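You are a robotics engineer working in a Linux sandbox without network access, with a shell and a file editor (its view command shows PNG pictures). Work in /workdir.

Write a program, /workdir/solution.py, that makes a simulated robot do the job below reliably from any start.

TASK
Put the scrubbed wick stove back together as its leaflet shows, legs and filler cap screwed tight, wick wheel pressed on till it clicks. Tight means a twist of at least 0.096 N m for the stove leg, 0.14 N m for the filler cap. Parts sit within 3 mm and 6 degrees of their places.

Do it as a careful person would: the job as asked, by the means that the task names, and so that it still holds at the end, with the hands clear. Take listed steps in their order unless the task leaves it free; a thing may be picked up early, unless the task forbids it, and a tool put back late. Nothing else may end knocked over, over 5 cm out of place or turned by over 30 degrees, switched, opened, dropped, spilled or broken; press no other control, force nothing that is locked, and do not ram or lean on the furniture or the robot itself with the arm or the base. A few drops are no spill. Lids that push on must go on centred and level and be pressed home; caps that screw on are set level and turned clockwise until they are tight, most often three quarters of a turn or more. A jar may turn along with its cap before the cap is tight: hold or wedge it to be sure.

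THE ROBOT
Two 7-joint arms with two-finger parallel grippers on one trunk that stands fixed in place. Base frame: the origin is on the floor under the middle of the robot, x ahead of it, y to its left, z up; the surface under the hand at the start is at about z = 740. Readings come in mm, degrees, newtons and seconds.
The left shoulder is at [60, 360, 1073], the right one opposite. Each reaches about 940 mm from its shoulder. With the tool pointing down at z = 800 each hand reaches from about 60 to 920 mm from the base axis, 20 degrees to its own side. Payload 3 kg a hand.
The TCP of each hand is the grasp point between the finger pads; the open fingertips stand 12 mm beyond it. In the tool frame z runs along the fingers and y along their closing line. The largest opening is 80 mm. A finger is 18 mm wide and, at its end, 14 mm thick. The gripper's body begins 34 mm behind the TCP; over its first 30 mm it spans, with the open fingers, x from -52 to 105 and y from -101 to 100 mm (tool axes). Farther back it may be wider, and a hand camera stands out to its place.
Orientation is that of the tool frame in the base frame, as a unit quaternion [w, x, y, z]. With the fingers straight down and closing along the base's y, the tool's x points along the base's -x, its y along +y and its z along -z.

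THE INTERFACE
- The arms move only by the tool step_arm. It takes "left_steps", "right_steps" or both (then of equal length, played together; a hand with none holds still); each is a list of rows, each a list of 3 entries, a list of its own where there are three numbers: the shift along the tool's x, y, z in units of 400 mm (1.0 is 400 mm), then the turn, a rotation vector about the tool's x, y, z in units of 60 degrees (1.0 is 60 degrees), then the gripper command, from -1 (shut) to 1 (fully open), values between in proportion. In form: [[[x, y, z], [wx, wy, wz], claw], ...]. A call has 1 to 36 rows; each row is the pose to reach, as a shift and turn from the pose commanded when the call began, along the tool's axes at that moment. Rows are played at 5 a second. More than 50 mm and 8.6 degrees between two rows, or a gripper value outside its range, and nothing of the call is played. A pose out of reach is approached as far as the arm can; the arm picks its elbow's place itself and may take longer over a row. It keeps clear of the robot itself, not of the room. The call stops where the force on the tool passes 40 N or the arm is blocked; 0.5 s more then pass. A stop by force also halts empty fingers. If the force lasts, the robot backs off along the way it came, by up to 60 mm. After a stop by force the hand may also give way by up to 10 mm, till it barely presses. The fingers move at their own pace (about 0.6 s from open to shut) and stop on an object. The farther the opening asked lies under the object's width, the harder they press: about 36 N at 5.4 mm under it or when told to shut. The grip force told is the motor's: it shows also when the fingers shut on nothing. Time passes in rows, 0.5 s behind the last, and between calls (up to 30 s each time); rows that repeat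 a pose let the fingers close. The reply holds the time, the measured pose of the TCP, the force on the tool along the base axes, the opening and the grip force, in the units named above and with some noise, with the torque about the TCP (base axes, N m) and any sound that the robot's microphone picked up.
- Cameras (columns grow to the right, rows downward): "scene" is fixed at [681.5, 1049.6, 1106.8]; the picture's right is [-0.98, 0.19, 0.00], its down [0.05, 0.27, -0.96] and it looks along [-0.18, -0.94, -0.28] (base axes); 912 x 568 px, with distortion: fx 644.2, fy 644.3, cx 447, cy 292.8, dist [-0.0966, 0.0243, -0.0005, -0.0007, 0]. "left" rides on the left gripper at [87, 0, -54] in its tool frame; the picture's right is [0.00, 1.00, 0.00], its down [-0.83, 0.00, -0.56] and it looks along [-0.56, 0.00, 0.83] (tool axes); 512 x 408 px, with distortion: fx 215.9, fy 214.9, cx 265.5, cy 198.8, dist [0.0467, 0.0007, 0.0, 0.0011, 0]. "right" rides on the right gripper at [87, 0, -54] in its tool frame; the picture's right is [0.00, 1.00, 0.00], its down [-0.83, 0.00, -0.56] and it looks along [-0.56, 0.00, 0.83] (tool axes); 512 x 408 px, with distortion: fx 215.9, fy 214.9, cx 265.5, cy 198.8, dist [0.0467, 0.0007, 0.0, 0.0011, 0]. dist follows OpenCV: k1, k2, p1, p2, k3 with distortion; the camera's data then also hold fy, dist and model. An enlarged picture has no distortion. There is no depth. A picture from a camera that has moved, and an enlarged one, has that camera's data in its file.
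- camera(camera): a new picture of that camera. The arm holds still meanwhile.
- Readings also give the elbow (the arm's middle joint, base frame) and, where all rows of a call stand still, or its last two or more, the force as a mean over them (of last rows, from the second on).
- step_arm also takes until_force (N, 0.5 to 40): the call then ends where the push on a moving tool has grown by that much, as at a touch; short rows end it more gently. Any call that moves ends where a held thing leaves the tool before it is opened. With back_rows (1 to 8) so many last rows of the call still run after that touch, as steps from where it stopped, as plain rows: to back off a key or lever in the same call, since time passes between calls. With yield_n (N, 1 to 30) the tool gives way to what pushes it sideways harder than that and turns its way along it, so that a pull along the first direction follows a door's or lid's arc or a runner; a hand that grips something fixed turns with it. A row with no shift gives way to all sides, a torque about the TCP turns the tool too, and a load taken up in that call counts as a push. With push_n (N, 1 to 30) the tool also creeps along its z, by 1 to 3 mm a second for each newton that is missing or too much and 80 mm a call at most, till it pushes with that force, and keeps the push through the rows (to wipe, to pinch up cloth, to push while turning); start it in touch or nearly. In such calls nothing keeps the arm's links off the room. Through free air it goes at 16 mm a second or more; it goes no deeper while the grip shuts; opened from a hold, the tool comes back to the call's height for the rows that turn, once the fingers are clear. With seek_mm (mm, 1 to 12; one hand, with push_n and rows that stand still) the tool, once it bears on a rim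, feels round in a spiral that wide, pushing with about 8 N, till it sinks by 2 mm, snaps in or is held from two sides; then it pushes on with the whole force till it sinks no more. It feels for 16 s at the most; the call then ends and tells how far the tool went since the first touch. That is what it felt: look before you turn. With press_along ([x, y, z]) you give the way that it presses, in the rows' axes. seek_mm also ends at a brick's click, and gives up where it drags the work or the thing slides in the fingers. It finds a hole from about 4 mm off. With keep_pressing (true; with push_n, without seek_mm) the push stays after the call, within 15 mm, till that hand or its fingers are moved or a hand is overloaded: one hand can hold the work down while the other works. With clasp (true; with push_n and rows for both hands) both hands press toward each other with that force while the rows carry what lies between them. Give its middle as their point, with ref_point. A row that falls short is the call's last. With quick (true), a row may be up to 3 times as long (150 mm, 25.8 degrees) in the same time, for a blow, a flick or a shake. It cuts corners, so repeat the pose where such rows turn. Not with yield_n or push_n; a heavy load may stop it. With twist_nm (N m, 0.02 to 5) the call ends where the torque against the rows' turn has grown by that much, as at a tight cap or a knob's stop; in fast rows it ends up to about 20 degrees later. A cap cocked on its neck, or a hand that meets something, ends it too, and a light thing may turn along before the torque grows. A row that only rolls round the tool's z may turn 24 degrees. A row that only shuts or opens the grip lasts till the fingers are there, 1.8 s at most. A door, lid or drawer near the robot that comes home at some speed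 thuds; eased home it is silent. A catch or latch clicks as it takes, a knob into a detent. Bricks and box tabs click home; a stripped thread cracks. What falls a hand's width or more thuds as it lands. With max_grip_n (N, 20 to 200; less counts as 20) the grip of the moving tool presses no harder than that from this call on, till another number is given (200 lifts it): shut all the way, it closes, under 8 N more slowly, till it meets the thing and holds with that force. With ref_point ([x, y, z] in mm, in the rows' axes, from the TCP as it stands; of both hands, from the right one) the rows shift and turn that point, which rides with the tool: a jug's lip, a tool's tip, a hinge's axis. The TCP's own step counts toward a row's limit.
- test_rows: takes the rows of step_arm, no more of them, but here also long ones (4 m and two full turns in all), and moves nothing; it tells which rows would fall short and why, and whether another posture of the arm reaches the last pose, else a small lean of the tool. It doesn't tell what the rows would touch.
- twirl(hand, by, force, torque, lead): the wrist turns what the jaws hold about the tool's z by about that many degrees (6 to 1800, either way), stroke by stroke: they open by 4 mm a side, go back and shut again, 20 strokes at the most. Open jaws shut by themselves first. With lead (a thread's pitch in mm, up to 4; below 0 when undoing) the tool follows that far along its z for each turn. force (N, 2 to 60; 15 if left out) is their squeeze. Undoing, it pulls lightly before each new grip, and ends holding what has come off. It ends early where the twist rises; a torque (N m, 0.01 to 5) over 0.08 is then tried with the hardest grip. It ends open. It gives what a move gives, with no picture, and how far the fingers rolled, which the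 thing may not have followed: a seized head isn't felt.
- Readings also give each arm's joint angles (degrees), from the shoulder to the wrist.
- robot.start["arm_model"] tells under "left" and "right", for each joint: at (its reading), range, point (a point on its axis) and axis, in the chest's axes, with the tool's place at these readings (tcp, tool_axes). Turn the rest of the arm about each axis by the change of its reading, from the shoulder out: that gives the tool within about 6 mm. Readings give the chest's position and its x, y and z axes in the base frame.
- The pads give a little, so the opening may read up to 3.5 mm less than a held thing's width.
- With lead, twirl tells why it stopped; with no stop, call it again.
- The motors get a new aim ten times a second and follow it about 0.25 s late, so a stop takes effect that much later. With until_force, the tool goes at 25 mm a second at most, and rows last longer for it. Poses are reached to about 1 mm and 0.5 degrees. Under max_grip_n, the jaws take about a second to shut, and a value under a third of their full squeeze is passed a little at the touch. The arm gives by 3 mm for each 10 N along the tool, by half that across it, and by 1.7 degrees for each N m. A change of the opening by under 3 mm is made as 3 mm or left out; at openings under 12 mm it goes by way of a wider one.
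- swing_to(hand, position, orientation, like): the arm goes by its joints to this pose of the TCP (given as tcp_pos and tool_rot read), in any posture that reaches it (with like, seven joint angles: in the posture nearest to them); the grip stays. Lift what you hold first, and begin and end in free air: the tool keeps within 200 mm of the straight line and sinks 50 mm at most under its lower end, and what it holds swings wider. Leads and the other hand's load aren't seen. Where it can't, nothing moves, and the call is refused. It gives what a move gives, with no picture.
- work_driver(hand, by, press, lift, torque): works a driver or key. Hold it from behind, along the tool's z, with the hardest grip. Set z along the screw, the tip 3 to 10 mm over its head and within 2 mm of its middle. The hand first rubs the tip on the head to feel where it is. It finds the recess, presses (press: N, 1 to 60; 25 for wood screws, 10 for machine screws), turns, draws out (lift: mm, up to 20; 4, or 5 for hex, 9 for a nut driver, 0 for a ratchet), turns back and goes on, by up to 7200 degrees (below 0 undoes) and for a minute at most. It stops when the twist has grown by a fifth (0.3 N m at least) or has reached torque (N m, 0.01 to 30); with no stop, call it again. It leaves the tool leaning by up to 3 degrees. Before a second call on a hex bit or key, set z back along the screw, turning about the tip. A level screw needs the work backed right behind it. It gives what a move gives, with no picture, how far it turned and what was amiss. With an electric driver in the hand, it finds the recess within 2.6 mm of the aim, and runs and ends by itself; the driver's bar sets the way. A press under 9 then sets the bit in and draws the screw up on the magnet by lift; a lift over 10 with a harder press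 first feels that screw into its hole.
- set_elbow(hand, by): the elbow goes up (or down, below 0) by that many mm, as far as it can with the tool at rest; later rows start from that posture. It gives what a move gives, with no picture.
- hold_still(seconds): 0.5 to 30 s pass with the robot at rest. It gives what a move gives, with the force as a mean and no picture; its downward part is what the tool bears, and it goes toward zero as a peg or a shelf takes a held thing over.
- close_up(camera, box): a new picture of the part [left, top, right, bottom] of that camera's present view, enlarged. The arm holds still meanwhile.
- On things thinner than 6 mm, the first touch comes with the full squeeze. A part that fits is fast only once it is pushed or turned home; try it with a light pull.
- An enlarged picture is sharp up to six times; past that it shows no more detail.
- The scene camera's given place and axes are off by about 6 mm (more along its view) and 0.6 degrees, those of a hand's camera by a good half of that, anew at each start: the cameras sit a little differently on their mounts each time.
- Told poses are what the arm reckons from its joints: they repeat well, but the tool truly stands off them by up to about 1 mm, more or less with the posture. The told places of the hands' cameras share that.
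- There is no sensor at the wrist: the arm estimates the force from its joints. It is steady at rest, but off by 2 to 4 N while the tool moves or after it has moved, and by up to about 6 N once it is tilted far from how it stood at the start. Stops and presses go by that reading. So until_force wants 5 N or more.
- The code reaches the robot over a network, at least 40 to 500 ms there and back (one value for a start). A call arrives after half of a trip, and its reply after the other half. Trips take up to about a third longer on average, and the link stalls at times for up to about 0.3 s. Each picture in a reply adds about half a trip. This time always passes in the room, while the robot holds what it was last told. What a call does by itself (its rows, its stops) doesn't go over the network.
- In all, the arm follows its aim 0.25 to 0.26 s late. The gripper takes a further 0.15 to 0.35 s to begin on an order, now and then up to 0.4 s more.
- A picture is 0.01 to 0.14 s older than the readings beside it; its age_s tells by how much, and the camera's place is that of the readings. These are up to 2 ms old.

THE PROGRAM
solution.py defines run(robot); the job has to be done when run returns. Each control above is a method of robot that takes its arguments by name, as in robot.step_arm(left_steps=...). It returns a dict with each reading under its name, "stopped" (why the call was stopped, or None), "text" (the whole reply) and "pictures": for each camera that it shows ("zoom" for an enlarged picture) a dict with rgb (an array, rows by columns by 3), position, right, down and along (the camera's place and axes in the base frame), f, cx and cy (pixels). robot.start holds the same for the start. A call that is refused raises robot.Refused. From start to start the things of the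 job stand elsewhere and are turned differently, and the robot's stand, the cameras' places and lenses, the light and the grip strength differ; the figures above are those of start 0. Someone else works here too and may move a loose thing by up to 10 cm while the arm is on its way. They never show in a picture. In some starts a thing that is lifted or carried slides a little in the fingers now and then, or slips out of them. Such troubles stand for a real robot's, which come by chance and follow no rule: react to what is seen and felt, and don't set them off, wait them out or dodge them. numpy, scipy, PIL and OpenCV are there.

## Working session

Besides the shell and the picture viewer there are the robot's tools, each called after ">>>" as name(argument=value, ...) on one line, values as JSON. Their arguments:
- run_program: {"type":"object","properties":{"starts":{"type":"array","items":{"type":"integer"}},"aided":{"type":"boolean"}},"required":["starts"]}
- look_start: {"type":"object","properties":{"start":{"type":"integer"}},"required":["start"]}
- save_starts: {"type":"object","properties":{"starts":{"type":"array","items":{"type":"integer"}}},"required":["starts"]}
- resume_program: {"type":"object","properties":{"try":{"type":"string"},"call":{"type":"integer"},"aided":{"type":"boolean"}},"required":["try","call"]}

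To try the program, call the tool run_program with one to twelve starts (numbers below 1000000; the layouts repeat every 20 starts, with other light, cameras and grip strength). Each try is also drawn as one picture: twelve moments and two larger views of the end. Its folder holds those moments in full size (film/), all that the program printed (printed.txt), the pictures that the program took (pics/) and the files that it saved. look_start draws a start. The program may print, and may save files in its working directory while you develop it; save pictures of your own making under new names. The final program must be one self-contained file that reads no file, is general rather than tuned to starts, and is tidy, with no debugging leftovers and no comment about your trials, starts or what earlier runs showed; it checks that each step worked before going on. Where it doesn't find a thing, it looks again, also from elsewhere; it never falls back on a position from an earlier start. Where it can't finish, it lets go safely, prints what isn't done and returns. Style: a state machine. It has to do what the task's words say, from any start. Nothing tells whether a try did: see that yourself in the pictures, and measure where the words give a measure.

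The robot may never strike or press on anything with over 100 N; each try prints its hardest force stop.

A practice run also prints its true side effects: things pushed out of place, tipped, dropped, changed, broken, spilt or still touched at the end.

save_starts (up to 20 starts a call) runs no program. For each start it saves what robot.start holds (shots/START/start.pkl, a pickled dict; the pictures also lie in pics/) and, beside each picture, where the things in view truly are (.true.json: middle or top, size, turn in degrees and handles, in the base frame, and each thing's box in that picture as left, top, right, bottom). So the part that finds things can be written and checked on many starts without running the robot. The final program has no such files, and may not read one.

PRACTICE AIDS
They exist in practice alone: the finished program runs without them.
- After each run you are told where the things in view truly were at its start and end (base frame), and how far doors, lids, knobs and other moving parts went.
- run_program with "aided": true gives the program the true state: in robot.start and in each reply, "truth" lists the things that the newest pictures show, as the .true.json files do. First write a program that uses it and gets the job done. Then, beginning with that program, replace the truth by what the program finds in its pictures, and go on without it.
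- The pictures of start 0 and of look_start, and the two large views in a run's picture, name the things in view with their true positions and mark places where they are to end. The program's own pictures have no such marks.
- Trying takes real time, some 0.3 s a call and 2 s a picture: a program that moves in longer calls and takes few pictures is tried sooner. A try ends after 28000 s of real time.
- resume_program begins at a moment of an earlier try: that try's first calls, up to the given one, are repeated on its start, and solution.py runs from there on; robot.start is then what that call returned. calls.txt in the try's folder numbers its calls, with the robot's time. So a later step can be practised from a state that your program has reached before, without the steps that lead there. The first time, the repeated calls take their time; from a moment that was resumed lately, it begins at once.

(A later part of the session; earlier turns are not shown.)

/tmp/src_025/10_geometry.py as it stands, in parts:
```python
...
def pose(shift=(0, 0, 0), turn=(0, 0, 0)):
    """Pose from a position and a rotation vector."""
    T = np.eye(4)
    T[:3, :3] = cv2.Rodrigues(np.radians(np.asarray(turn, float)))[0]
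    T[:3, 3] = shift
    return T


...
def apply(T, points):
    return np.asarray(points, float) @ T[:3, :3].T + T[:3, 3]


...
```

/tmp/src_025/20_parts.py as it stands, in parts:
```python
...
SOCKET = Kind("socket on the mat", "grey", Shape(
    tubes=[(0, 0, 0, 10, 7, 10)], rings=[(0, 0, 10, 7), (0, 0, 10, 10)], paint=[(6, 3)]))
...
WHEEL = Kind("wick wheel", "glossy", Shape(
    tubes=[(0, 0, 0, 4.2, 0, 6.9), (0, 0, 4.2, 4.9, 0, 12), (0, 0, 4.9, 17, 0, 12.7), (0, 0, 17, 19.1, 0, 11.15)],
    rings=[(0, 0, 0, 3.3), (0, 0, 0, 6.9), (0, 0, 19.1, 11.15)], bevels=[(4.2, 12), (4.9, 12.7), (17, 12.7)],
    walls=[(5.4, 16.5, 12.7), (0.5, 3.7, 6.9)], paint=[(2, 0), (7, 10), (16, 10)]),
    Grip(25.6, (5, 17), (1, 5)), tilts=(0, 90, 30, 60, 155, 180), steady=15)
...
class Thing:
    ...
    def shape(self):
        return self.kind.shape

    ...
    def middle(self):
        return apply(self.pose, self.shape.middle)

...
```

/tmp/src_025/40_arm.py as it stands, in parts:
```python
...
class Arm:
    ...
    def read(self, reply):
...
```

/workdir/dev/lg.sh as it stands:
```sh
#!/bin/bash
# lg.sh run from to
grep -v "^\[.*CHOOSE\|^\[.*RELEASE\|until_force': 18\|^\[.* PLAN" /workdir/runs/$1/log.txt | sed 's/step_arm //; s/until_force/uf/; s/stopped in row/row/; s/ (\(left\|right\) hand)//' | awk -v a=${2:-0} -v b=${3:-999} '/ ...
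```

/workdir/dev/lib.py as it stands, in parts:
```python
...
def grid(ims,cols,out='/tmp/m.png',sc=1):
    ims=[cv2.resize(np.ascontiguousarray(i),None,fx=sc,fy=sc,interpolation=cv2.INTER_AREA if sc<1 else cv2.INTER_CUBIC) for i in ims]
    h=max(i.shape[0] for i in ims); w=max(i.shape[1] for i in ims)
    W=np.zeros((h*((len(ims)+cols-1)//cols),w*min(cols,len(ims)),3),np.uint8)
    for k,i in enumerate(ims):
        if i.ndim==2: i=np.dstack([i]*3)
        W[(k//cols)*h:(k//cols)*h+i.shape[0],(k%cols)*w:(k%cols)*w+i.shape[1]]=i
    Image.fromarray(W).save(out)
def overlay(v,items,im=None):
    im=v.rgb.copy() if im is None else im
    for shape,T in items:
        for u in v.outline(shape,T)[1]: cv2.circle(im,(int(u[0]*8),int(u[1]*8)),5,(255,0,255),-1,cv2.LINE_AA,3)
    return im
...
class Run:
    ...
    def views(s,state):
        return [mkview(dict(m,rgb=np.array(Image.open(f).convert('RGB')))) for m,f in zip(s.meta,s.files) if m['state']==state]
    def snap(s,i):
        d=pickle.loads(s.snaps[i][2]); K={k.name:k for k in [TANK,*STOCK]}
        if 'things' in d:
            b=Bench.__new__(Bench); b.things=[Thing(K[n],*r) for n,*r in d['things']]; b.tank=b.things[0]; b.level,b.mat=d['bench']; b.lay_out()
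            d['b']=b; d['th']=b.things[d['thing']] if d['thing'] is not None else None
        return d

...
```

```bash
cd /workdir && python - <<'E'
from PIL import Image
import glob
fs=sorted(glob.glob('runs/025_start211/pics/*_zoom.png'))
print([f.split('/')[-1][:3] for f in fs][20:50])
E
cat dev/lib.py | head -60
```

```text
['070', '072', '074', '077', '079', '082', '085', '090', '094', '103', '113', '116', '123', '126', '131', '133', '138', '147', '149', '151', '153', '155', '158', '160', '163', '167', '169', '171', '173', '175']
import glob,pickle,json,sys,time
from PIL import Image
for f in sorted(glob.glob('/workdir/src/*.py')): exec(compile(open(f).read(),f,'exec'))
np.set_printoptions(precision=2,suppress=True,linewidth=170)
def mkview(d): return View(d,d['tool'],d['mount'],d['opening'],d.get('white',np.ones(3,np.float32)))
def load(s):
    D=pickle.load(open(f'/workdir/dev/sv/{s}.pkl','rb'))
    D={k:[mkview(d) for d in x] if isinstance(x,list) else x for k,x in D.items()}
    for side in('left','right'):
        w=white_of(D['survey'+side])
        for v in D['survey'+side]+D['cal'+side]: v.white=w
    return D
def truth(s): return json.load(open(f'/workdir/shots/{s%20}/pics/000_scene.true.json'))['things']
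def grid(ims,cols,out='/tmp/m.png',sc=1):
    ims=[cv2.resize(np.ascontiguousarray(i),None,fx=sc,fy=sc,interpolation=cv2.INTER_AREA if sc<1 else cv2.INTER_CUBIC) for i in ims]
    h=max(i.shape[0] for i in ims); w=max(i.shape[1] for i in ims)
    W=np.zeros((h*((len(ims)+cols-1)//cols),w*min(cols,len(ims)),3),np.uint8)
    for k,i in enumerate(ims):
        if i.ndim==2: i=np.dstack([i]*3)
        W[(k//cols)*h:(k//cols)*h+i.shape[0],(k%cols)*w:(k%cols)*w+i.shape[1]]=i
    Image.fromarray(W).save(out)
def overlay(v,items,im=None):
    im=v.rgb.copy() if im is None else im
    for shape,T in items:
        for u in v.outline(shape,T)[1]: cv2.circle(im,(int(u[0]*8),int(u[1]*8)),5,(255,0,255),-1,cv2.LINE_AA,3)
    return im
import os
class Run:
    def __init__(s,name):
        s.meta,s.snaps=pickle.load(open(f'/workdir/runs/{name}/meta.pkl','rb'))
        s.files=sorted(glob.glob(f'/workdir/runs/{name}/pics/*zoom.png'),key=lambda f:int(os.path.basename(f).split('_')[0]))
        s.files=s.files[-len(s.meta):] if len(s.files)>=len(s.meta) else s.files
    def views(s,state):
        return [mkview(dict(m,rgb=np.array(Image.open(f).convert('RGB')))) for m,f in zip(s.meta,s.files) if m['state']==state]
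    def snap(s,i):
        d=pickle.loads(s.snaps[i][2]); K={k.name:k for k in [TANK,*STOCK]}
        if 'things' in d:
            b=Bench.__new__(Bench); b.things=[Thing(K[n],*r) for n,*r in d['things']]; b.tank=b.things[0]; b.level,b.mat=d['bench']; b.lay_out()
            d['b']=b; d['th']=b.things[d['thing']] if d['thing'] is not None else None
        return d

def search(V,kind,b,known,spots,n,hints=()): return Search(V,kind,b,known).find(spots,n,hints)
def locate(V,b,th):
    S=Search(V,th.kind,b,b.others(th)); best=S.settle(th.pose)
    if best.likeness<SURE or best.tilt>5: best=S.polish(max([best]+S.find(grid_over(th.middle-24,th.middle+24,2),1),key=lambda s:s.likeness))
    return best
```

```bash
cd /workdir && cat > /tmp/a.py <<'E'
exec(open('/workdir/dev/lib.py').read())
R=Run('025_start211')
print(len(R.meta),len(R.files))
d=R.snap(13); b=d['b']
print(b.level,b.mat)
for t in b.things: 
    if np.linalg.norm(t.middle[:2]-d['th'].middle[:2])<70: print(t.kind.name,t.middle,t.tilt,t.likeness)
print(d['move']['grasp'],d['move']['opening'])
E
python /tmp/a.py; cat runs/025_start211/pics/113_zoom.json | head -30; grep -n "class Bench" -A140 src/32_bench.py | head -220
```

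```text
184 184
749.7977137094852 [[ 341. -444.]
 [ 701.  437.]]
wick wheel [402.09 222.83 759.35] 0.00012380012271855556 0.9167250535878438
wick holder [440.4  272.91 768.14] 0.00016230683881678258 0.8569167852401733
wick holder [455.55 196.38 767.28] 0.00016226641425998918 0.8347998857498169
wick holder [365.5  203.67 768.3 ] 0.0001617399756030039 0.7562188506126404
wick holder [345.62 241.69 767.34] 0.00016218104043972311 0.7417363524436951
socket on the mat [433.27 238.47 752.19] 0.00016207763301552593 1.0
socket on the mat [381.52 238.74 752.07] 0.0001620618913188485 1.0
socket on the mat [381.38 192.63 752.04] 0.00016202590455485107 0.9651162773370743
socket on the mat [433.29 192.38 751.99] 0.00016203715127714654 0.9256756752729416
[[  0.33   0.94   0.   402.09]
 [  0.94  -0.33   0.   222.83]
 [  0.     0.    -1.   770.57]
 [  0.     0.     0.     1.  ]] 35.6
{"position": [318.9, -49.8, 930.7], "right": [-0.6452, 0.764, 0.0062], "down": [0.7223, 0.6072, 0.3309], "along": [0.2491, 0.218, -0.9436], "f": 569.8, "cx": 275.5, "cy": 87.3, "age_s": 0.041}73:class Bench:
74-    """The table with its mat, the tank, and the things as they were last seen."""
75-
76-    def __init__(self, tank, views):
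77-        self.tank = Thing(TANK, tank, seated=True)
78-        self.things = [self.tank]
79-        self.level = tank[2, 3]
80-        corner, size = np.round(tank[:2, 3]) - (350, 750), (900, 1500)
81-        votes = sum(np.prod(plan_view(view, view.mask("white"), self.level, corner, size, 2), 0) for view in views)
82-        pale = cv2.morphologyEx(np.uint8(cv2.resize(votes, size[::-1]) > 0.9), cv2.MORPH_OPEN, np.ones((21, 21)))
83-        pale |= Relief(corner, np.zeros(size, np.float32)).with_things(self.things).heights > 0
84-        labels = ndimage.label(pale)[0]
85-        counts = [(labels == labels[350, 750]).sum(axis) for axis in (1, 0)]
86-        self.mat = corner + np.transpose([np.flatnonzero(count > 0.3 * count.max())[[0, -1]] for count in counts])
87-        self.lay_out()
88-
89-    def lay_out(self):
90-        """The ground that things rest on, and the room that the hands keep out of."""
91-        corner = self.mat[0] - 300
92-        (front, right), (back, left) = (self.mat - corner).astype(int)
93-        heights = np.full((back + 300, left + 300), self.level - MAT_THICKNESS, np.float32)
94-        heights[front:back + 1, right:left + 1] = self.level
95-        self.ground = Relief(corner, cv2.erode(heights, np.ones((9, 9))))
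96-        rows, columns = np.indices(heights.shape, np.float32)
97-        leaflet = np.clip(1.7 * (rows - back - LEAFLET_GAP), 0, 280)
98-        wall = columns < right - np.where(rows < (front + back) / 2 + 20, SILL_GAP, WALL_GAP)
99-        self.room = Relief(corner, np.float32(np.where(wall, WALL_HEIGHT, heights + leaflet)))
100-
101-    def others(self, thing):
102-        return [other for other in self.things if other is not thing]
103-
104-    def unaccounted(self):
105-        """The kinds of part of which not all have been clearly seen."""
106-        clear = [thing.kind for thing in self.things if thing.seated or thing.likeness > CLEAR]
107-        return [kind for kind, count in STOCK.items() if kind is not SOCKET and clear.count(kind) < count]
108-
109-    def unknown_height(self):
110-        """How high something may stand where nothing is known to be."""
111-        return max([0] + [kind.shape.height for kind in self.unaccounted()])
112-
113-    def holding(self, things):
114-        """The bench as it would be with these things on it."""
115-        bench = copy(self)
116-        bench.things = list(things)
117-        return bench
118-
119-    def spots(self, step):
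120-        """A grid over the mat and the table around it."""
121-        return grid_over(*(self.mat + [(-70, -165), (60, 190)]), step)
122-
123-    def track_stove(self, views, screens, reach=0):
124-        """Moves the stove to where the views show it, up to reach mm away; returns whether they do."""
125-        stove = Stove(self.tank, self.things)
126-
127-        def attempt(T):
128-            T = fit(views, stove, T, (1.5, 1.5, 1, 0, 0, 0.5), 2.5, screens=screens)
129-            return support(views, stove, T, screens, 1.0), raised(T, self.level - T[2, 3])
130-
131-        share, best = attempt(self.tank.pose)
132-        if reach and share < 0.7:
133-            view = min(views, key=lambda view: np.linalg.norm(view.project(self.tank.middle) - view.centre))
134-            starts = [self.tank.pose @ spin(yaw) for yaw in np.linspace(-reach, reach, 9) / 4]
135-            T, _ = max((slide(view, stove, T, reach, screens) for T in starts), key=lambda hit: hit[1])
136-            moved = attempt(fit(views, stove, T, (6, 6, 0, 0, 0, 4), 2 + reach / 25, screens=screens))
137-            if moved[0] > share + 0.12:
138-                share, best = moved
139-        if share < 0.45:
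140-            return False
141-        for thing, part in zip([thing for thing in self.things if thing.seated], stove.parts):
142-            thing.pose = best @ part.pose
143-        return True
144-
145-    def anchor(self, view, screens):
146-        """Corrects the place of a view by the stove, so that it measures from there."""
147-        T = fit([view], Stove(self.tank, self.things), self.tank.pose, (1, 1, 1, 0, 0, 0), 1.5, screens=screens)
148-        view.tool = self.tank.pose @ inverse(T) @ view.tool
149-
150-    def grounded(self, views, thing):
151-        """The pose of a thing with the depth that follows from its resting on the ground, if it does."""
152-        gap = self.ground.gaps(thing.shape.hull, [thing.pose])[0, 0]
153-        if abs(gap) > 3:
154-            return thing.pose
155-        resting = raised(thing.pose, -gap)
156-        return fit(views, thing.shape, resting, (2, 2, 0, 0, 0, 0), 2, pose(thing.middle), self.others(thing))
157-
158-
159-def grid_over(low, high, step):
160-    x, y = np.meshgrid(np.arange(low[0], high[0], step), np.arange(low[1], high[1], step))
161-    return np.column_stack([x.ravel(), y.ravel(), np.zeros(x.size)])
162-
163-
164-def turns_at(kind, tilt):
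165-    """The orientations to try for a kind of part that rests at a tilt."""
166-    shape = kind.shape
167-    sweep = max(shape.height / 2, shape.radius) * np.sin(np.radians(tilt))
168-    count = max(sweep * (2.2 if shape.radius < 10 else 1.2), 8) if sweep > 1 else 1
169-    headings = np.linspace(0, 360, int(count), endpoint=False)
170-    return [spin(angle) @ pose(turn=EY * tilt) for angle in headings]
171-
172-
173-def painted(kind, T):
174-    """Points of a part that show its tint; steel shows it only where it faces up."""
175-    points = apply(T, kind.shape.painted)
176-    return points[points[:, 2] > points[:, 2].max() - 15] if kind.tint == "steel" else points
177-
178-
179-def best_two(scores):
180-    """The mean of the two best views' scores."""
181-    return np.sort(scores, 0)[-2:].mean(0)
182-
183-
184-def contrast_merit(view, shape, T, shifts):
185-    """How well the outline lies on the picture's edges, for each shift of T."""
186-    merit = np.zeros(len(shifts))
187-    tiles = shifts[:, :2] // 100 @ (1, 1000)
188-    for tile in np.unique(tiles):
189-        chosen = tiles == tile
190-        there = pose(shifts[chosen].mean(0)) @ T
191-        own, _, normals = view.outline(shape, there)
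192-        if len(own) >= 20:
193-            keep = np.linspace(0, len(own) - 1, 48).astype(int)
194-            pixels = view.project(apply(T, own[keep]) + shifts[chosen, None])
195-            across = normals[keep] * max(1.5, 1.2 * view.pixels_per_mm(there[:3, 3]))
196-            contrast = view.sample(view.smooth, pixels + across) - view.sample(view.smooth, pixels - across)
197-            merit[chosen] = np.sqrt(np.minimum(np.linalg.norm(contrast, axis=2) / 50, 1)).mean(1)
198-    return merit
199-
200-
201-class Search:
202-    """Looks in some views for parts of one kind, beside the things that are known."""
203-
204-    def __init__(self, views, kind, bench, known):
205-        self.views, self.kind, self.shape, self.known = views, kind, kind.shape, known
206-        self.ground, self.relief = bench.ground, bench.ground.with_things(known)
207-        self.props = self.relief.widened(6)
208-        self.masks = [view.unclaimed(kind.tint, known) for view in views]
209-
210-    def find(self, spots, count, hints=()):
211-        """The parts that show at the hinted poses or at the spots, the best first."""
212-        found = distinct([self.settle(T) for T in hints])
213-        for rank, tilt in enumerate(self.kind.tilts):
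```

```bash
cd /workdir && sed -n 201,345p src/32_bench.py; sed -n 1,72p src/32_bench.py
```

```text
class Search:
    """Looks in some views for parts of one kind, beside the things that are known."""

    def __init__(self, views, kind, bench, known):
        self.views, self.kind, self.shape, self.known = views, kind, kind.shape, known
        self.ground, self.relief = bench.ground, bench.ground.with_things(known)
        self.props = self.relief.widened(6)
        self.masks = [view.unclaimed(kind.tint, known) for view in views]

    def find(self, spots, count, hints=()):
        """The parts that show at the hinted poses or at the spots, the best first."""
        found = distinct([self.settle(T) for T in hints])
        for rank, tilt in enumerate(self.kind.tilts):
            sure = [thing for thing in found if thing.likeness > SURE]
            if len(sure) >= count and (hints or rank > (self.shape.radius < 20)):
                break
            self.masks = [view.unclaimed(self.kind.tint, self.known + sure[:count - 1]) for view in self.views]
            tried = []
            for T in self.guesses(tilt, spots):
                middle = apply(T, self.shape.middle)
                axes = [axis for at, axis in tried if np.linalg.norm(at - middle) < max(self.shape.radius, 15)]
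                if len(axes) < 3 and all(angle_between(axis, T[:3, 2]) > 15 for axis in axes):
                    tried.append((middle, T[:3, 2]))
                    thing = self.settle(T)
                    thing.likeness *= DOUBT if self.perched(thing) else 1
                    found = distinct(found + [thing])
                    if len(tried) > 2 * max(count - len(sure), 0) + 2:
                        break
        return found

    def guesses(self, tilt, spots):
        """Poses at which a part would rest on the relief and match the views, the likeliest first."""
        kind, shape = self.kind, self.shape
        turns = [placed(T, -painted(kind, T).mean(0)) for T in turns_at(kind, tilt)]
        centres = spots + EZ * (self.relief.under(spots) - apply(turns[0], shape.hull)[:, 2].min())[:, None]
        span = np.linalg.norm(painted(kind, turns[0]), axis=1).min() + 6
        near = []
        for view, mask in zip(self.views, self.masks):
            gap, at = cv2.distanceTransform(np.uint8(mask == 0), cv2.DIST_L2, 3), view.project(centres)
            near.append((view.sample(gap, at) < span * view.pixels_per_mm(centres.mean(0))) & view.inside(at, 0))
        likely = best_two(near) >= (0.5 if kind.wick else 1)
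        wicks = [view.mask("wick") if kind.wick else None for view in self.views]
        found = []
        for T in turns:
            shifts = self.relief.resting(shape, T, spots[likely])
            merit = np.zeros((len(self.views), len(shifts)))
            for row, view, mask, shown in zip(merit, self.views, self.masks, np.array(near)[:, likely]):
                at = view.project(painted(kind, T) + shifts[shown, None])
                row[shown] = (view.sample(mask, at) * view.inside(at)).mean(1)
            merit *= np.where(shifts[:, 2] > self.ground.resting(shape, T, shifts)[:, 2] + 5, DOUBT ** 2, 1)
            colour = best_two(merit)
            keep = np.argsort(-colour)[:min(6000 // len(turns) + 100, (colour > 0.25).sum())]
            merit, shifts = np.sqrt(merit[:, keep]), shifts[keep]
            for row, view, wick in zip(merit, self.views, wicks):
                row[row > 0] *= contrast_merit(view, shape, T, shifts[row > 0])
                if kind.wick:
                    row *= 0.3 + 0.7 * view.sample(wick, view.project(apply(T, EZ * kind.wick) + shifts))
            found += [(value, T, shift) for value, shift in zip(best_two(merit), shifts)]
        return (pose(shift) @ T for _, T, shift in sorted(found, key=lambda entry: -entry[0]))

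    def settle(self, T, reach=3.5):
        """The part that shows near T, either way round; it is taken as upright unless it clearly leans."""
        starts = [(T, 10)]
        if T[2, 2] > 0.97:
            starts.append((turned(T, swing(T[:3, 2], EZ), apply(T, self.shape.points.mean(0))), 0))
        if abs(T[2, 2]) < 0.5 or 180 in self.kind.tilts:
            starts.append((T @ turned(np.eye(4), EX * 180, self.shape.painted.mean(0)), 10))
        things = []
        for start, lean in starts:
            T = self.refine(start, lean, reach)
            trust = (0.9 if lean and start[2, 2] > 0.9 else 1) * (DOUBT if self.toppling(T) or self.sunk(T) else 1)
            things.append(Thing(self.kind, T, trust * self.likeness(T)))
        return max(things, key=lambda thing: thing.likeness)

    def polish(self, thing):
        """The best that fits make of a part from starts that are scattered round it."""
        scatter = np.random.default_rng(0)
        for _ in range(40):
            if thing.likeness > BEYOND_DOUBT:
                break
            start = pose(scatter.normal(0, (3, 3, 0.5))) @ turned(thing.pose, EZ * scatter.normal(0, 2), thing.middle)
            thing = max(thing, self.settle(start, 2.5), key=lambda seen: seen.likeness)
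        return thing

    def refine(self, T, lean, reach):
        """Fits a part that is near T, letting it lean by about so many degrees."""
        shape, period = self.shape, self.kind.period
        shares = [view.inside(view.project(painted(self.kind, T))).mean() for view in self.views]
        views = [self.views[k] for k in np.argsort(shares)[-4:] if shares[k] > 0]
        across = unit(np.cross(EZ, T[:3, 2] + 1e-3 * EX))
        frame = pose(apply(T, shape.middle), EZ * heading(across))
        turns = (lean / 3, 0, lean) if abs(T[2, 2]) < 0.1 else (lean, lean, 2 * lean * abs(T[:2, 2]).max())
        T = fit(views, shape, T, (6, 6, 2.5 if lean else 1.5, *turns), reach, frame, self.known)
        if period:
            yaws = np.arange(-period / 2, period / 2, 2.5)
            T = max((T @ spin(yaw) for yaw in yaws), key=lambda T: support(views, shape, T, self.known, 1.0))
            T = fit(views, shape, T, (3, 3, 1.5, lean, lean, 3), 2.5, screens=self.known)
        return T

    def likeness(self, T):
        """How well the views confirm a part by its edges, its colour and its standing out, from 0 to 1."""
        kind, shape, scores = self.kind, self.shape, []
        points = painted(kind, T)
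        for view, mask in zip(self.views, self.masks):
            pixels = view.project(points)
            seen = view.inside(pixels) & ~screened(points, view.eye, self.known) & ~behind_fingers(view, points)
            if seen.mean() > 0.3:
                halo = view.project(apply(T, shape.halo[shape.beside(shape.halo, apply(inverse(T), view.eye))]))
                wick = view.sample(view.mask("wick"), view.project(apply(T, [EZ * kind.wick])))[0] if kind.wick else 1
                scores.append((support([view], shape, T, self.known, 0.9), view.sample(mask, pixels[seen]).mean(),
                               wick, view.sample(mask, halo).sum() / max(len(halo), 1)))
        if not scores:
            return 0.0
        edges, colour, wick, halo = np.transpose(scores)
        hue = (colour.max() + best_two(colour)) / 2 * (0.3 + 0.7 * wick.mean()) * min(1.2 - halo.mean(), 1)
        return float(edges.mean() * np.sqrt(hue) * (1 if len(scores) >= min(2, len(self.views)) else 0.6))

    def perched(self, thing):
        """Whether a part seems to lie on or in another."""
        return self.ground.gaps(self.shape.hull, [thing.pose])[0, 0] > 6 or any(
            np.linalg.norm((thing.middle - other.middle)[:2]) < other.shape.radius - self.shape.radius
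            for other in self.known if other.kind is not SOCKET)

    def sunk(self, T):
        """Whether a part at T would reach into the ground."""
        return self.ground.gaps(self.shape.hull, [T])[0, 0] < -6

    def toppling(self, T):
        """Whether a slender part at T would have nothing under one of its halves."""
        if self.shape.height < 4 * self.shape.radius or abs(T[2, 2]) > 0.8:
            return False
        points = apply(T, self.shape.surface[::5])
        borne = self.shape.surface[::5, 2][points[:, 2] < self.props.under(points)[:, 0] + 4] / self.shape.height
        return not ((borne < 0.55).any() and (borne > 0.45).any())


def distinct(things):
    """The best of the things, without those that overlap a better one."""
    kept, cores = [], np.zeros((0, 3))
    for thing in sorted(things, key=lambda thing: -thing.likeness):
        core = apply(thing.pose, np.outer(np.linspace(0.1, 0.9, 7), 2 * thing.shape.middle))
        if (np.linalg.norm(core[:, None] - cores, axis=2) > 1.7 * thing.shape.radius).all():
            kept.append(thing)
            cores = np.vstack([cores, core])
    return kept


# ---------------------------------------------------------------------------------------- bench


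LEAFLET_GAP = 55        # the leaflet leans back from this far behind the mat
WALL_GAP = 195          # a wall runs this far right of the mat
SILL_GAP = 150          # and, along the mat's front half, a window sill this far
WALL_HEIGHT = 1700
DOUBT = 0.75            # the trust in a part that seems to rest in an unlikely way
CLEAR = 0.56            # the likeness from which a part counts as clearly seen
SURE = 0.7              # that at which a search looks no further
BEYOND_DOUBT = 0.86     # that at which a fit is not tried again


class Relief:
    """The height of everything on the bench, in cells of a millimetre."""

    def __init__(self, corner, heights):
        self.corner, self.heights = corner, heights

    def cells(self, points):
        return tuple(np.clip(points[..., k] - self.corner[k] + 0.5, 0, self.heights.shape[k] - 1).astype(int)
                     for k in (0, 1))

    def under(self, points):
        return self.heights[self.cells(points)]

    def with_things(self, things):
        heights = self.heights.copy()
        for thing in things:
            points = apply(thing.pose, thing.shape.surface)
            np.maximum.at(heights, self.cells(points), points[:, 2].astype(np.float32))
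        return Relief(self.corner, heights)

    def widened(self, *margins):
        """A relief with a layer for each margin, in which everything is wider by that much."""
        brushes = [disc(margin) if margin < 12 else np.ones((2 * margin + 1,) * 2) for margin in margins]
        return Relief(self.corner, np.dstack([cv2.dilate(self.heights, brush) for brush in brushes]))

    def gaps(self, points, poses):
        """For each pose and layer, how high above the relief the lowest of the points stays."""
        return np.array([(placed_points[:, 2:] - self.under(placed_points).reshape(len(points), -1)).min(0)
                         for T in poses for placed_points in [apply(T, points)]])

    def resting(self, shape, T, shifts):
        """The level shifts of T, each given the height that sets the shape down on the relief."""
        hull, rise = apply(T, shape.hull), np.full(len(shifts), -np.inf)
        for points in np.array_split(hull, len(hull) // 12):
            rise = np.maximum(rise, (self.under(points[:, None] + shifts) - points[:, 2:]).max(0))
        return np.column_stack([shifts[:, :2], rise])


class Stove:
    """The tank and what is seated on it, as one shape in the tank's frame."""

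    middle = EZ * TANK_TOP

    def __init__(self, tank, things):
        self.parts = [Thing(thing.kind, inverse(tank.pose) @ thing.pose) for thing in things if thing.seated]

    def edges(self, eye):
        points, tangents = [], []
        for part in self.parts:
            own, along = part.shape.edges(apply(inverse(part.pose), eye))
            points.append(apply(part.pose, own))
            tangents.append(along @ part.pose[:3, :3].T)
        points, tangents = np.vstack(points), np.vstack(tangents)
        seen = ~screened(points, eye, self.parts)
        return points[seen], tangents[seen]
```

```bash
cd /workdir && cat > /tmp/a.py <<'E'
exec(open('/workdir/dev/lib.py').read())
import os
for r in sorted(glob.glob('/workdir/runs/025_*')):
    R=Run(os.path.basename(r))
    i=[k for k,s in enumerate(R.snaps) if s[1]=='CHOOSE'][0]
    d=R.snap(i); b=d['b']
    print(os.path.basename(r), 'level %.1f'%b.level, 'sock', np.array([t.pose[2,3]-b.level for t in b.things if t.kind is SOCKET]), 'others', np.array([apply(t.pose,t.shape.hull)[:,2].min()-b.level for t in b.things if t.kind is not SOCKET]).round(1))
R=Run('025_start211')
V=R.views(13)+R.views(11)
d=R.snap(13); b=d['b']
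grid([overlay(v,[(t.shape,t.pose) for t in b.things if t.kind in (SOCKET,WHEEL)]) for v in V],3)
E
python /tmp/a.py
```

```text
025_start200 level 750.4 sock [-0.93 -1.22 -1.72 -0.97 -1.91 -1.98] others [ -0.   -2.    0.3  -1.6  -0.9  -1.7  -1.7  -0.9  -0.6  -1.   -0.3  -0.6  -0.3 -11.3 -11.3  -0.4  -1.9  -0.6  -0.8 -10.1]
025_start201 level 749.6 sock [-0.92 -0.82 -0.69 -0.85 -1.17 -1.08] others [ -0.   -1.3  -0.8  -1.4  -1.2  -1.8  -1.6  -0.9  -0.6  -1.1  -0.1  -0.2  -0.2  -0.4 -10.8 -10.9  -0.8  -0.7  -0.3 -10. ]
025_start203 level 749.6 sock [-0.47 -1.31 -1.01 -0.52 -0.61 -0.44] others [ -0.   -1.4  -0.2  -6.9  -1.6  -0.   -0.  -11.7 -10.9 -10.5  -0.6  -0.2  -0.4 -11.3  -0.4 -10.8  -0.8  -1.2 -10.5 -11.5]
025_start205 level 750.7 sock [-1.73 -1.86 -1.88 -0.09 -1.85 -1.41] others [ -0.   -3.   -0.7  -1.6  -1.3  -2.4 -12.2  -1.5  -0.4 -11.   -1.6  -1.6  -1.5 -10.3  -1.1  -1.9  -2.1  -1.7  -1.3  -0.2]
025_start207 level 749.9 sock [ 0.66  0.56  0.3   0.05 -0.13 -0.33] others [ -0.   -0.8   0.2  -0.9  -1.4  -0.2   0.   -1.1   0.3  -1.5   0.5   0.4  -1.4 -11.4   0.2 -10.8  -0.2  -0.6   0.1 -10.3]
025_start208 level 750.1 sock [-1.8  -1.86 -1.08 -1.05 -1.71 -1.09] others [ -0.   -2.   -1.9  -1.4  -0.8  -1.8 -11.1 -11.7  -0.9 -11.   -1.   -1.3  -1.  -12.6  -1.2  -1.3 -11.4 -11.2  -1.5  -1.2]
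025_start211 level 749.8 sock [-2.61 -2.73 -2.76 -2.65 -2.99 -2.81] others [ -0.   -1.7  -0.7  -1.6  -1.   -2.2  -1.9  -1.2 -11.6  -0.9  -1.   -1.3  -1.1  -2.   -1.7  -2.5  -1.3 -12.1  -1.5  -2.5]
025_start213 level 749.5 sock [-0.65 -0.98 -0.94 -1.13 -0.82 -0.93] others [ -0.   -1.7   0.4  -2.2  -1.2  -1.   -0.1 -13.3  -1.5  -1.9  -0.4  -0.3  -0.3  -0.7  -1.3  -0.7  -1.   -0.8  -1.    0.1]
025_start214 level 749.7 sock [-0.61 -0.67 -0.37 -1.04 -0.21 -0.18] others [ -0.   -1.2  -0.4  -0.9  -1.1  -0.6   0.3   0.3   0.1  -0.4   0.2   0.8   0.7 -10.2  -0.9  -0.9  -0.6  -0.6 -11.7 -10.5]
025_start216 level 749.5 sock [-0.05 -0.09  0.24  0.15  0.31  0.25] others [ -0.   -1.   -0.2  -1.4  -0.7  -0.6  -0.2  -1.    0.2 -10.7   0.    0.2  -0.1   0.5  -0.6   0.2 -10.2  -0.5  -0.6  -0.4]
025_start217 level 749.9 sock [ 0.04 -0.58  0.09  0.06 -0.14 -0.03] others [-0.  -0.6 -0.4 -1.5 -0.6 -1.1 -0.1 -0.8 -1.3 -1.3  0.4  0.4  0.3  0.2 -0.2  0.1 -0.9  0.8 -0.2 -0.2]
025_start218 level 749.9 sock [-0.92 -1.29 -0.86 -0.51 -0.6  -0.51] others [ -0.   -2.3   0.2  -1.2  -1.3  -0.8  -0.6  -1.1 -10.9  -0.9   0.1  -0.3  -0.5  -0.8  -1.  -10.8  -0.8  -0.7  -1.2  -1.5]
```

```bash
cd /workdir && W=260 dev/lg.sh 025_start213 11 34 | grep -v "^    #.* {} p.*w\(80\|79\)" | head -70; awk '$1>=126 && $1<=134' runs/025_start213/all.txt | cut -c1-330
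```

```text
[11] #106 t226 r659 LOCATE wick wheel
    at [537.4  173.56 759.08] by [-0.01  0.07  0.7 ] tilt 0.0 like 0.89 9s
    #111 test_rows left hand would fall short: row 10, 11, 12, 17, 18, 19 (row 10: joint 7 at its end (1 is at the shoulder); short by 0.0 mm and 25.0 degrees; another p
    left cost 12.0 yaw -69>-50 lean 15>15 home True -> PICK
[13] #112 t236 r672 PICK wick wheel
    last look [ 0.44 -0.19 -0.  ] width 25.2 joints [  3.  25.  19. 138.  24.   9. -73.]
[14] #120 t261 r688 CARRY wick wheel
    #123 in hand: shift [ 0.02 -0.    0.19] turn [ 0.04  0.3  -0.  ] support 1.00
    stove True [-0.27 -0.31] yaw -0.13 support 0.95
[15] #123 t266 r695 SEAT wick wheel
    #126 in hand: shift [-0.02  0.02  0.04] turn [ 0.02  0.04 -0.  ] support 0.99
    stove True [-0.07  0.03] yaw -0.28 support 1.00
    #128 {'uf': 7} p[496.0, -77.9, 827.1] F[1.1, 0.1, 3.9] w25.2 
    left -0.9 side [ 0.34 -0.12] F [1.1 0.1 3.9]
[16] #128 t274 r707 FASTEN wick wheel
    #129 {'uf': 30} p[496.9, -79.0, 819.7] F[-1.7, 1.6, 25.9] w25.5 heard: snap
    left -8.2 side [ 1.28 -1.32] F [ 1.4 -1.1  0.7]
    #131 {'uf': 12} p[496.3, -78.2, 815.8] F[2.9, -0.8, 1.2] w37.4 row 3: touch
  !!!! the left hand met something
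[18] #131 t284 r741 RECOVER wick wheel
    #133 {'uf': 25} p[495.7, -77.7, 875.4] F[1.7, -0.2, 0.3] w43.5 
[19] #133 t290 r749 SURVEY 
    #139 set_elbow {'hand': 'left', 'by': 11.46} p[420.3, 335.7, 1089.1] F[1.0, -0.1, -0.3] w79.9 
    #150 set_elbow {'hand': 'left', 'by': 6.98} p[448.9, 415.4, 1281.0] F[1.3, -0.6, 1.4] w79.9 
    #154 set_elbow {'hand': 'right', 'by': 9.84} p[437.5, -177.0, 1076.9] F[1.0, 1.1, -1.8] w79.9 
    stove True [-0.05  0.56] yaw -0.04 support 0.82
    p plate [617, 329, 756] 0 l0.80; jacket [625, -150, 798] 0 l0.80; t stand [660, -380, 764] 0 l0.91;  trough [425, -205, 760] 0 l0.85;  sleeve [628, 122, 785] 0 l0.75;  sleeve [652, 17, 784] 0 l0.60; preader [333, -341, 758] 24 l0.87; ler cap [447, -363, 76
[21] #165 t345 r825 LOCATE wick wheel
    at [497.35 -77.8  815.44] by [ 0.4  -0.39 -0.2 ] tilt 0.0 like 0.85 25s
    right cost 3.3 yaw 6>10 lean 0>0 home True -> PICK
[23] #170 t384 r852 PICK wick wheel
    last look [-0.53  0.03 -0.  ] width 24.5 joints [ 28.  21.   4. 133.  -4.  26.  30.]
[24] #177 t406 r869 FASTEN wick wheel
    #178 {'uf': 30} p[497.1, -78.2, 822.5] F[-0.4, 1.1, 0.5] w24.5 row 15: touch
    #182 {'uf': 34} p[496.8, -78.5, 837.2] F[-0.3, -1.4, 1.5] w0.0 row 22: touch
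  !!!! the wick wheel did not click
[25] #182 t421 r912 RECOVER wick wheel
    #184 {'uf': 25} p[496.4, -78.8, 896.9] F[1.1, 0.9, -3.4] w6.1 
[26] #184 t427 r925 SURVEY 
    #200 set_elbow {'hand': 'right', 'by': 9.36} p[450.8, -424.2, 1281.2] F[2.3, 1.6, -0.4] w79.9 
    stove True [ 0.1  -0.03] yaw -0.22 support 0.75
    p plate [617, 329, 756] 0 l0.82; jacket [625, -150, 798] 0 l0.76; t stand [660, -380, 764] 0 l0.88;  trough [425, -204, 760] 0 l0.88;  sleeve [628, 123, 785] 0 l0.72;  sleeve [651, 17, 784] 0 l0.68; preader [333, -341, 758] 24 l0.76; ler cap [447, -362, 76
[28] #215 t511 r1016 LOCATE wick wheel
    at [497.2  -77.7  815.49] by [-0.2  -0.13 -0.31] tilt 0.0 like 0.86 9s
    right cost 2.9 yaw 116>110 lean 0>0 home True -> PICK
[30] #220 t521 r1028 PICK wick wheel
    last look [-0.12 -0.78 -0.  ] width 24.5 joints [  7.  23.  24. 132. -20.  28. -69.]
[31] #227 t539 r1043 FASTEN wick wheel
    #228 {'uf': 30} p[496.9, -78.4, 822.5] F[-0.6, -0.6, 0.6] w24.5 row 14: touch
    #232 {'uf': 34} p[496.0, -78.3, 837.2] F[-0.2, -1.7, 0.9] w0.0 row 21: touch
  !!!! the wick wheel did not click
[32] #232 t554 r1079 RECOVER wick wheel
    #234 {'uf': 25} p[495.8, -78.4, 896.8] F[1.4, -1.2, -0.7] w6.1 
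[33] #234 t560 r1094 SURVEY 
    stove True [-0.28 -0.44] yaw -0.28 support 0.72
    p plate [617, 328, 755] 0 l0.91; jacket [625, -149, 798] 0 l0.77; t stand [660, -380, 764] 0 l0.90;  trough [426, -205, 759] 0 l0.81;  sleeve [629, 122, 784] 0 l0.73;  sleeve [651, 16, 784] 0 l0.71; preader [333, -341, 759] 25 l0.83; ler cap [447, -363, 76
127 step_arm left 2 {'until_force': 12} t 272.0 real 701 [495.8, -77.4, 838.8] [1.9, -0.3, 1.4] [0.07, 0.33, 0.02] 25.2 [43.6, 28.1, 1.6, 123.3, 2.9, 13.2, -8.0] None
128 step_arm left 7 {'until_force': 7} t 274.4 real 707 [496.0, -77.9, 827.1] [1.1, 0.1, 3.9] [0.09, 0.4, 0.09] 25.2 [43.8, 29.8, 1.4, 122.6, 2.7, 12.8, -7.8] None
129 step_arm left 22 {'until_force': 30} t 279.8 real 730 [496.9, -79.0, 819.7] [-1.7, 1.6, 25.9] [0.11, 0.43, 0.18] 25.5 [43.4, 31.0, 1.8, 122.3, 2.8, 11.2, -8.0] None
130 step_arm left 4 {} t 282.4 real 737 [496.8, -78.9, 819.8] [1.4, -1.1, 0.7] [0.09, 0.31, 0.19] 37.4 [43.5, 30.9, 1.8, 122.4, 2.7, 11.2, -7.9] None
131 step_arm left 8 {'until_force': 12} t 283.9 real 741 [496.3, -78.2, 815.8] [2.9, -0.8, 1.2] [0.14, 0.43, 0.05] 37.4 [43.5, 31.4, 1.7, 122.4, 2.6, 10.9, -7.9] stopped in row 3 (left hand): the force on the tool changed by as much as was asked; the commanded pose now lies on the row's line, as far along as the tool got
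132 step_arm left 4 {} t 286.0 real 747 [496.3, -78.4, 815.8] [1.4, -0.9, 0.6] [0.08, 0.26, 0.09] 43.5 [43.7, 31.4, 1.5, 122.1, 2.4, 11.7, -7.7] None
133 step_arm left 14 {'until_force': 25} t 289.8 real 749 [495.7, -77.7, 875.4] [1.7, -0.2, 0.3] [0.07, 0.28, -0.11] 43.5 [43.6, 23.4, 1.5, 123.6, 2.0, 18.1, -7.2] None
134 step_arm left 11 {} t 293.0 real 751 [420.2, -3.5, 1089.5] [1.0, 1.7, 1.3] [-0.08, 0.16, -0.01] 79.9 [44.0, -3.7, -0.6, 119.1, 5.9, 70.3, 41.4] None
```

```bash
cd /workdir && grep -n "does not go into" runs/025_start217/log.txt; n=$(grep -n "does not go into" runs/025_start217/log.txt | head -1 | cut -d: -f1); sed -n "$((n-62)),$((n+55))p" runs/025_start217/log.txt | sed 's/step_arm //; s/until_force/uf/; s/stopped in row/row/' | cut -c1-250
```

```text
430:  !!!! the top plate does not go into its place
    stove True [-0.57 -0.41] yaw 0.14 support 0.76
    #553 {'uf': 7} p[546.4, 4.5, 922.5] F[-0.2, -0.3, -0.5] w3.2 
    left -0.3 side [0.01 0.08] F [-0.2 -0.3 -0.5]
[139] #553 t1437 r2643 RELEASE jacket
[140] #555 t1442 r2647 VERIFY jacket
    stove True [ 0.2  -0.04] yaw 0.34 support 0.72
    sits [-0.02 -0.28 75.56] tilt 0.0 support 0.92 CHOOSE
[141] #559 t1447 r2653 CHOOSE 
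[142] #559 t1447 r2653 LOCATE flame spreader
    at [ 544.71 -330.54  762.44] by [-0.33  0.03  0.84] tilt 0.0 like 0.98 8s
[143] #563 t1456 r2661 PLAN flame spreader
    right cost 3.2 yaw 59>60 lean 0>0 home True -> PICK
[144] #564 t1456 r2662 PICK flame spreader
    #572 {'uf': 18} p[543.7, -329.8, 798.8] F[0.7, 1.1, -1.5] w13.2 
    last look [ 0.08  0.38 -0.  ] width 13.2 joints [ 11.  21.  -7. 139.   7.  20. -59.]
[145] #572 t1475 r2684 CARRY flame spreader
    #575 in hand: shift [-0.13  0.01  0.15] turn [0.03 0.03 0.  ] support 0.91
    stove True [-0.02  0.07] yaw 0.38 support 0.60
[146] #575 t1482 r2696 SEAT flame spreader
    #578 in hand: shift [-0.08  0.03  0.02] turn [-0.02 -0.12 -0.  ] support 0.90
    stove True [-0.1  -0.18] yaw 0.10 support 0.74
    #580 {'uf': 7} p[603.1, -5.3, 914.0] F[1.2, 0.1, -0.4] w13.2 
    left 0.2 side [0.13 0.04] F [ 1.2  0.1 -0.4]
[147] #580 t1490 r2709 RELEASE flame spreader
[148] #582 t1494 r2712 VERIFY flame spreader
    stove True [-0.04  0.24] yaw 0.33 support 0.77
    sits [  0.29  -0.14 139.23] tilt 0.0 support 0.94 CHOOSE
[149] #586 t1500 r2719 CHOOSE 
[150] #587 t1506 r2724 LOCATE top plate
    #591 set_elbow {'hand': 'left', 'by': 8.42} p[785.0, 430.1, 949.5] F[0.2, 0.8, -0.4] w80.0 
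    at [763.53 401.5  757.24] by [ 0.39 -0.26  0.63] tilt 0.0 like 0.90 12s
[151] #592 t1518 r2736 PLAN top plate
    left cost 2.6 yaw -89>-40 lean 0>0 home True -> PICK
[152] #593 t1518 r2740 PICK top plate
    #601 {'uf': 18} p[679.4, 399.7, 788.5] F[2.3, 1.8, -3.0] w46.8 
    last look [-0.28 -0.7   0.  ] width 46.8 joints [ -5.  37.   1. 110.  -1.  32. -92.]
[153] #601 t1540 r2765 CARRY top plate
    #604 in hand: shift [ 1.16  0.13 -0.39] turn [-0.37  0.72 -0.58] support 0.39
    stove True [-0.63  0.4 ] yaw 0.50 support 0.68
[154] #604 t1547 r2778 SEAT top plate
    #607 in hand: shift [ 0.58  0.09 -0.54] turn [-0.07  0.37 -0.43] support 0.40
    stove True [-0.12  0.03] yaw 0.49 support 0.70
    #609 {'uf': 7} p[547.9, -69.5, 962.1] F[-1.1, -2.2, -0.5] w46.4 row 4 (left hand): touch
    #610 {'push_n': 8, 'seek_mm': 4, 'press_along': [0.01, 0.0, 1.0]} p[550.2, -71.2, 950.9] F[1.7, 0.7, 1.4] w46.4 the left tool went since the first touch: [2.1, -1.8, -11.2] | row 3 (left hand): it sank and bears again, or is held from two sides
    left 29.3 side [-0.65  0.76] F [ 1.6  0.2 -2.8]
[155] #611 t1566 r2862 CARRY top plate
    #614 in hand: shift [ 0.07 -0.16  0.94] turn [ 0.41 -1.95 -0.12] support 0.58
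    stove True [0.05 0.03] yaw 0.50 support 0.71
[156] #614 t1569 r2867 SEAT top plate
    #617 in hand: shift [-0.79 -0.41  0.3 ] turn [ 0.79 -1.13  0.25] support 0.74
    stove True [-0.08 -0.01] yaw 0.54 support 0.76
    #619 {'uf': 7} p[548.8, -68.4, 962.1] F[0.7, 0.0, -1.1] w46.4 row 4 (left hand): touch
    #620 {'push_n': 8, 'seek_mm': 4, 'press_along': [-0.04, -0.02, 1.0]} p[551.7, -70.0, 952.2] F[1.4, -1.0, 0.1] w46.4 the left tool went since the first touch: [2.5, -1.5, -9.6] | row 3 (left hand): it sank and bears again, or is held from two side
    left 30.5 side [ 3.02 -0.32] F [ 1.2 -1.9 -2. ]
[157] #621 t1582 r2912 CARRY top plate
    #624 in hand: shift [0.05 0.18 0.23] turn [-0.15  0.13 -0.16] support 0.73
    stove True [ 0.33 -0.23] yaw 0.67 support 0.75
[158] #624 t1584 r2917 SEAT top plate
    #627 in hand: shift [-0.11 -0.05  0.06] turn [-0.03 -0.01 -0.1 ] support 0.73
    stove True [-0.31  0.27] yaw 0.48 support 0.75
    #629 {'uf': 7} p[548.4, -69.1, 961.8] F[1.1, -1.3, 0.9] w46.4 row 4 (left hand): touch
    #630 {'push_n': 8, 'seek_mm': 4, 'press_along': [-0.03, -0.01, 1.0]} p[551.4, -70.4, 951.8] F[-0.2, -0.2, 2.2] w46.4 the left tool went since the first touch: [2.6, -1.2, -9.7] | row 3 (left hand): it sank and bears again, or is held from two sid
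  !!!! the top plate does not go into its place
[159] #630 t1596 r2953 RECOVER top plate
[160] #630 t1596 r2953 CARRY top plate
    #633 in hand: shift [0.51 0.29 0.15] turn [-0.1   1.07 -0.12] support 0.36
[161] #633 t1603 r2966 SEAT top plate
    #636 in hand: shift [-1.22 -0.78  4.77] turn [ 1.16 -0.35  1.16] support 0.66
    #638 {'uf': 7} p[680.5, 399.4, 768.1] F[1.0, -1.6, -0.2] w46.0 
    left 1.0 side [ 0.46 -1.09] F [ 1.  -1.6 -0.2]
[162] #638 t1608 r2980 RELEASE top plate
[163] #640 t1612 r2984 LOCATE top plate
    at [764.15 401.05 757.24] by [ 0.62 -0.46 -0.  ] tilt 0.0 like 0.91 9s
[164] #644 t1621 r2993 PLAN top plate
    left cost 2.6 yaw -91>-40 lean 0>0 home True -> PICK
[165] #645 t1621 r2997 PICK top plate
    #653 {'uf': 18} p[680.1, 402.5, 787.8] F[0.6, 0.0, -1.7] w46.8 
    last look [ 0.   -0.28  0.  ] width 46.8 joints [ -6.  37.   2. 110.  -3.  33. -93.]
[166] #653 t1645 r3019 CARRY top plate
    #656 in hand: shift [ 0.25 -0.24 -0.  ] turn [ 0.13 -0.06 -0.15] support 0.76
    stove True [ 0.17 -0.15] yaw 0.43 support 0.72
[167] #656 t1652 r3029 SEAT top plate
    #659 in hand: shift [-0.04 -0.05 -0.02] turn [-0.    0.03  0.  ] support 0.75
    stove True [-0.41  0.4 ] yaw 0.45 support 0.75
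    #661 {'uf': 7} p[549.2, -68.8, 951.2] F[0.7, -2.1, -0.9] w46.8 
    left 0.1 side [0.31 0.14] F [ 0.7 -2.1 -0.9]
[168] #661 t1659 r3040 RELEASE top plate
[169] #663 t1663 r3044 VERIFY top plate
    stove True [ 1.75 -0.25] yaw 0.47 support 0.73
    sits [ -0.74   0.05 187.21] tilt 0.0 support 0.82 CHOOSE
[170] #667 t1669 r3051 CHOOSE 
[171] #668 t1675 r3055 LOCATE pot stand
    at [ 758.77 -368.26  765.94] by [-0.21  0.4   1.52] tilt 0.0 like 0.89 9s
[172] #672 t1686 r3064 PLAN pot stand
    right cost 4.1 yaw 89>60 lean 0>0 home True -> PICK
[173] #673 t1686 r3066 PICK pot stand
    #681 {'uf': 18} p[691.8, -367.5, 802.7] F[0.3, -0.4, -5.3] w51.6 
    last look [-0.42 -0.42 -0.  ] width 51.6 joints [ -8.  37.   8. 108.  -8.  36. -84.]
[174] #681 t1706 r3084 CARRY pot stand
    #684 in hand: shift [-0.14 -0.22  0.33] turn [-0.01  0.2   0.04] support 0.69
    stove True [-0.49 -0.15] yaw 0.37 support 0.62
[175] #684 t1712 r3093 SEAT pot stand
    #687 in hand: shift [ 0.09 -0.04 -0.21] turn [0.14 0.06 0.04] support 0.65
    stove True [-0.01 -0.32] yaw 0.39 support 0.63
    #689 {'uf': 7} p[546.5, 27.6, 969.3] F[1.0, 0.2, -4.0] w51.6 
    left 0.1 side [0.53 0.07] F [ 1.   0.2 -4. ]
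[176] #689 t1719 r3103 RELEASE pot stand
[177] #691 t1723 r3106 VERIFY pot stand
    stove True [ 0.08 -0.19] yaw 0.23 support 0.68
    sits [  1.11  -0.62 189.67] tilt 0.0 support 0.78 CHOOSE
[178] #695 t1729 r3113 CHOOSE 
[179] #695 t1729 r3113 FINISH pot stand
END 1736.9 3119
```

```bash
cd /workdir && cat runs/*/log.txt | grep -o "heard: [^|]*" | sort | uniq -c | sort -rn | head -20; for f in runs/02[0-5]*/log.txt; do awk '/^\[/{s=$5" "$6" "$7} /heard:.*(snap|click)/{print s}' $f; done | sort | uniq -c; grep -h "heard: snap" runs/02[0-5]*/log.txt | sed 's/.*until_force/uf/' | cut -c1-140 | sed 's/p\[[^]]*\]//' | awk '{print $1,$2,$5,$(NF-5),$(NF-4),$(NF-3),$(NF-2)}' | sort | uniq -c | sort -rn | head -40
```

```text
     84 heard: thud
     30 heard: snap 
      7 heard: thud 
      7 heard: snap
      6 heard: thud, thud
      2 heard: thud, thud, thud
      1 heard: thud, thud, thud, thud
      1 heard: thud, thud 
     19 FASTEN wick wheel
      1 uf': 30} 4.8] in row 16 (right
      1 uf': 30} 31.2] F[-7.9, 6.8, 31.2] w24.4
      1 uf': 30} 3.9] in row 15 (left
      1 uf': 30} 3.6] in row 16 (right
      1 uf': 30} 26.5] F[-6.0, 3.8, 26.5] w24.4
      1 uf': 30} 25.9] F[-1.7, 1.6, 25.9] w25.5
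      1 uf': 30} 25.7] F[-8.0, 4.1, 25.7] w25.8
      1 uf': 30} 2.5] in row 18 (left
      1 uf': 30} 2.2] in row 21 (left
      1 uf': 30} 2.0] stopped in row 19
      1 uf': 30} 1.9] in row 15 (right
      1 uf': 30} 1.1] in row 20 (left
      1 uf': 30} 0.7] in row 20 (right
      1 uf': 30} 0.7] in row 17 (left
      1 uf': 30} -1.3] in row 15 (right
      1 uf': 30} -0.7] in row 18 (left
      1 uf': 30} -0.3] in row 21 (left
      1 uf': 30} -0.2] in row 20 (left
      1 uf': 30} -0.2] in row 18 (left
```

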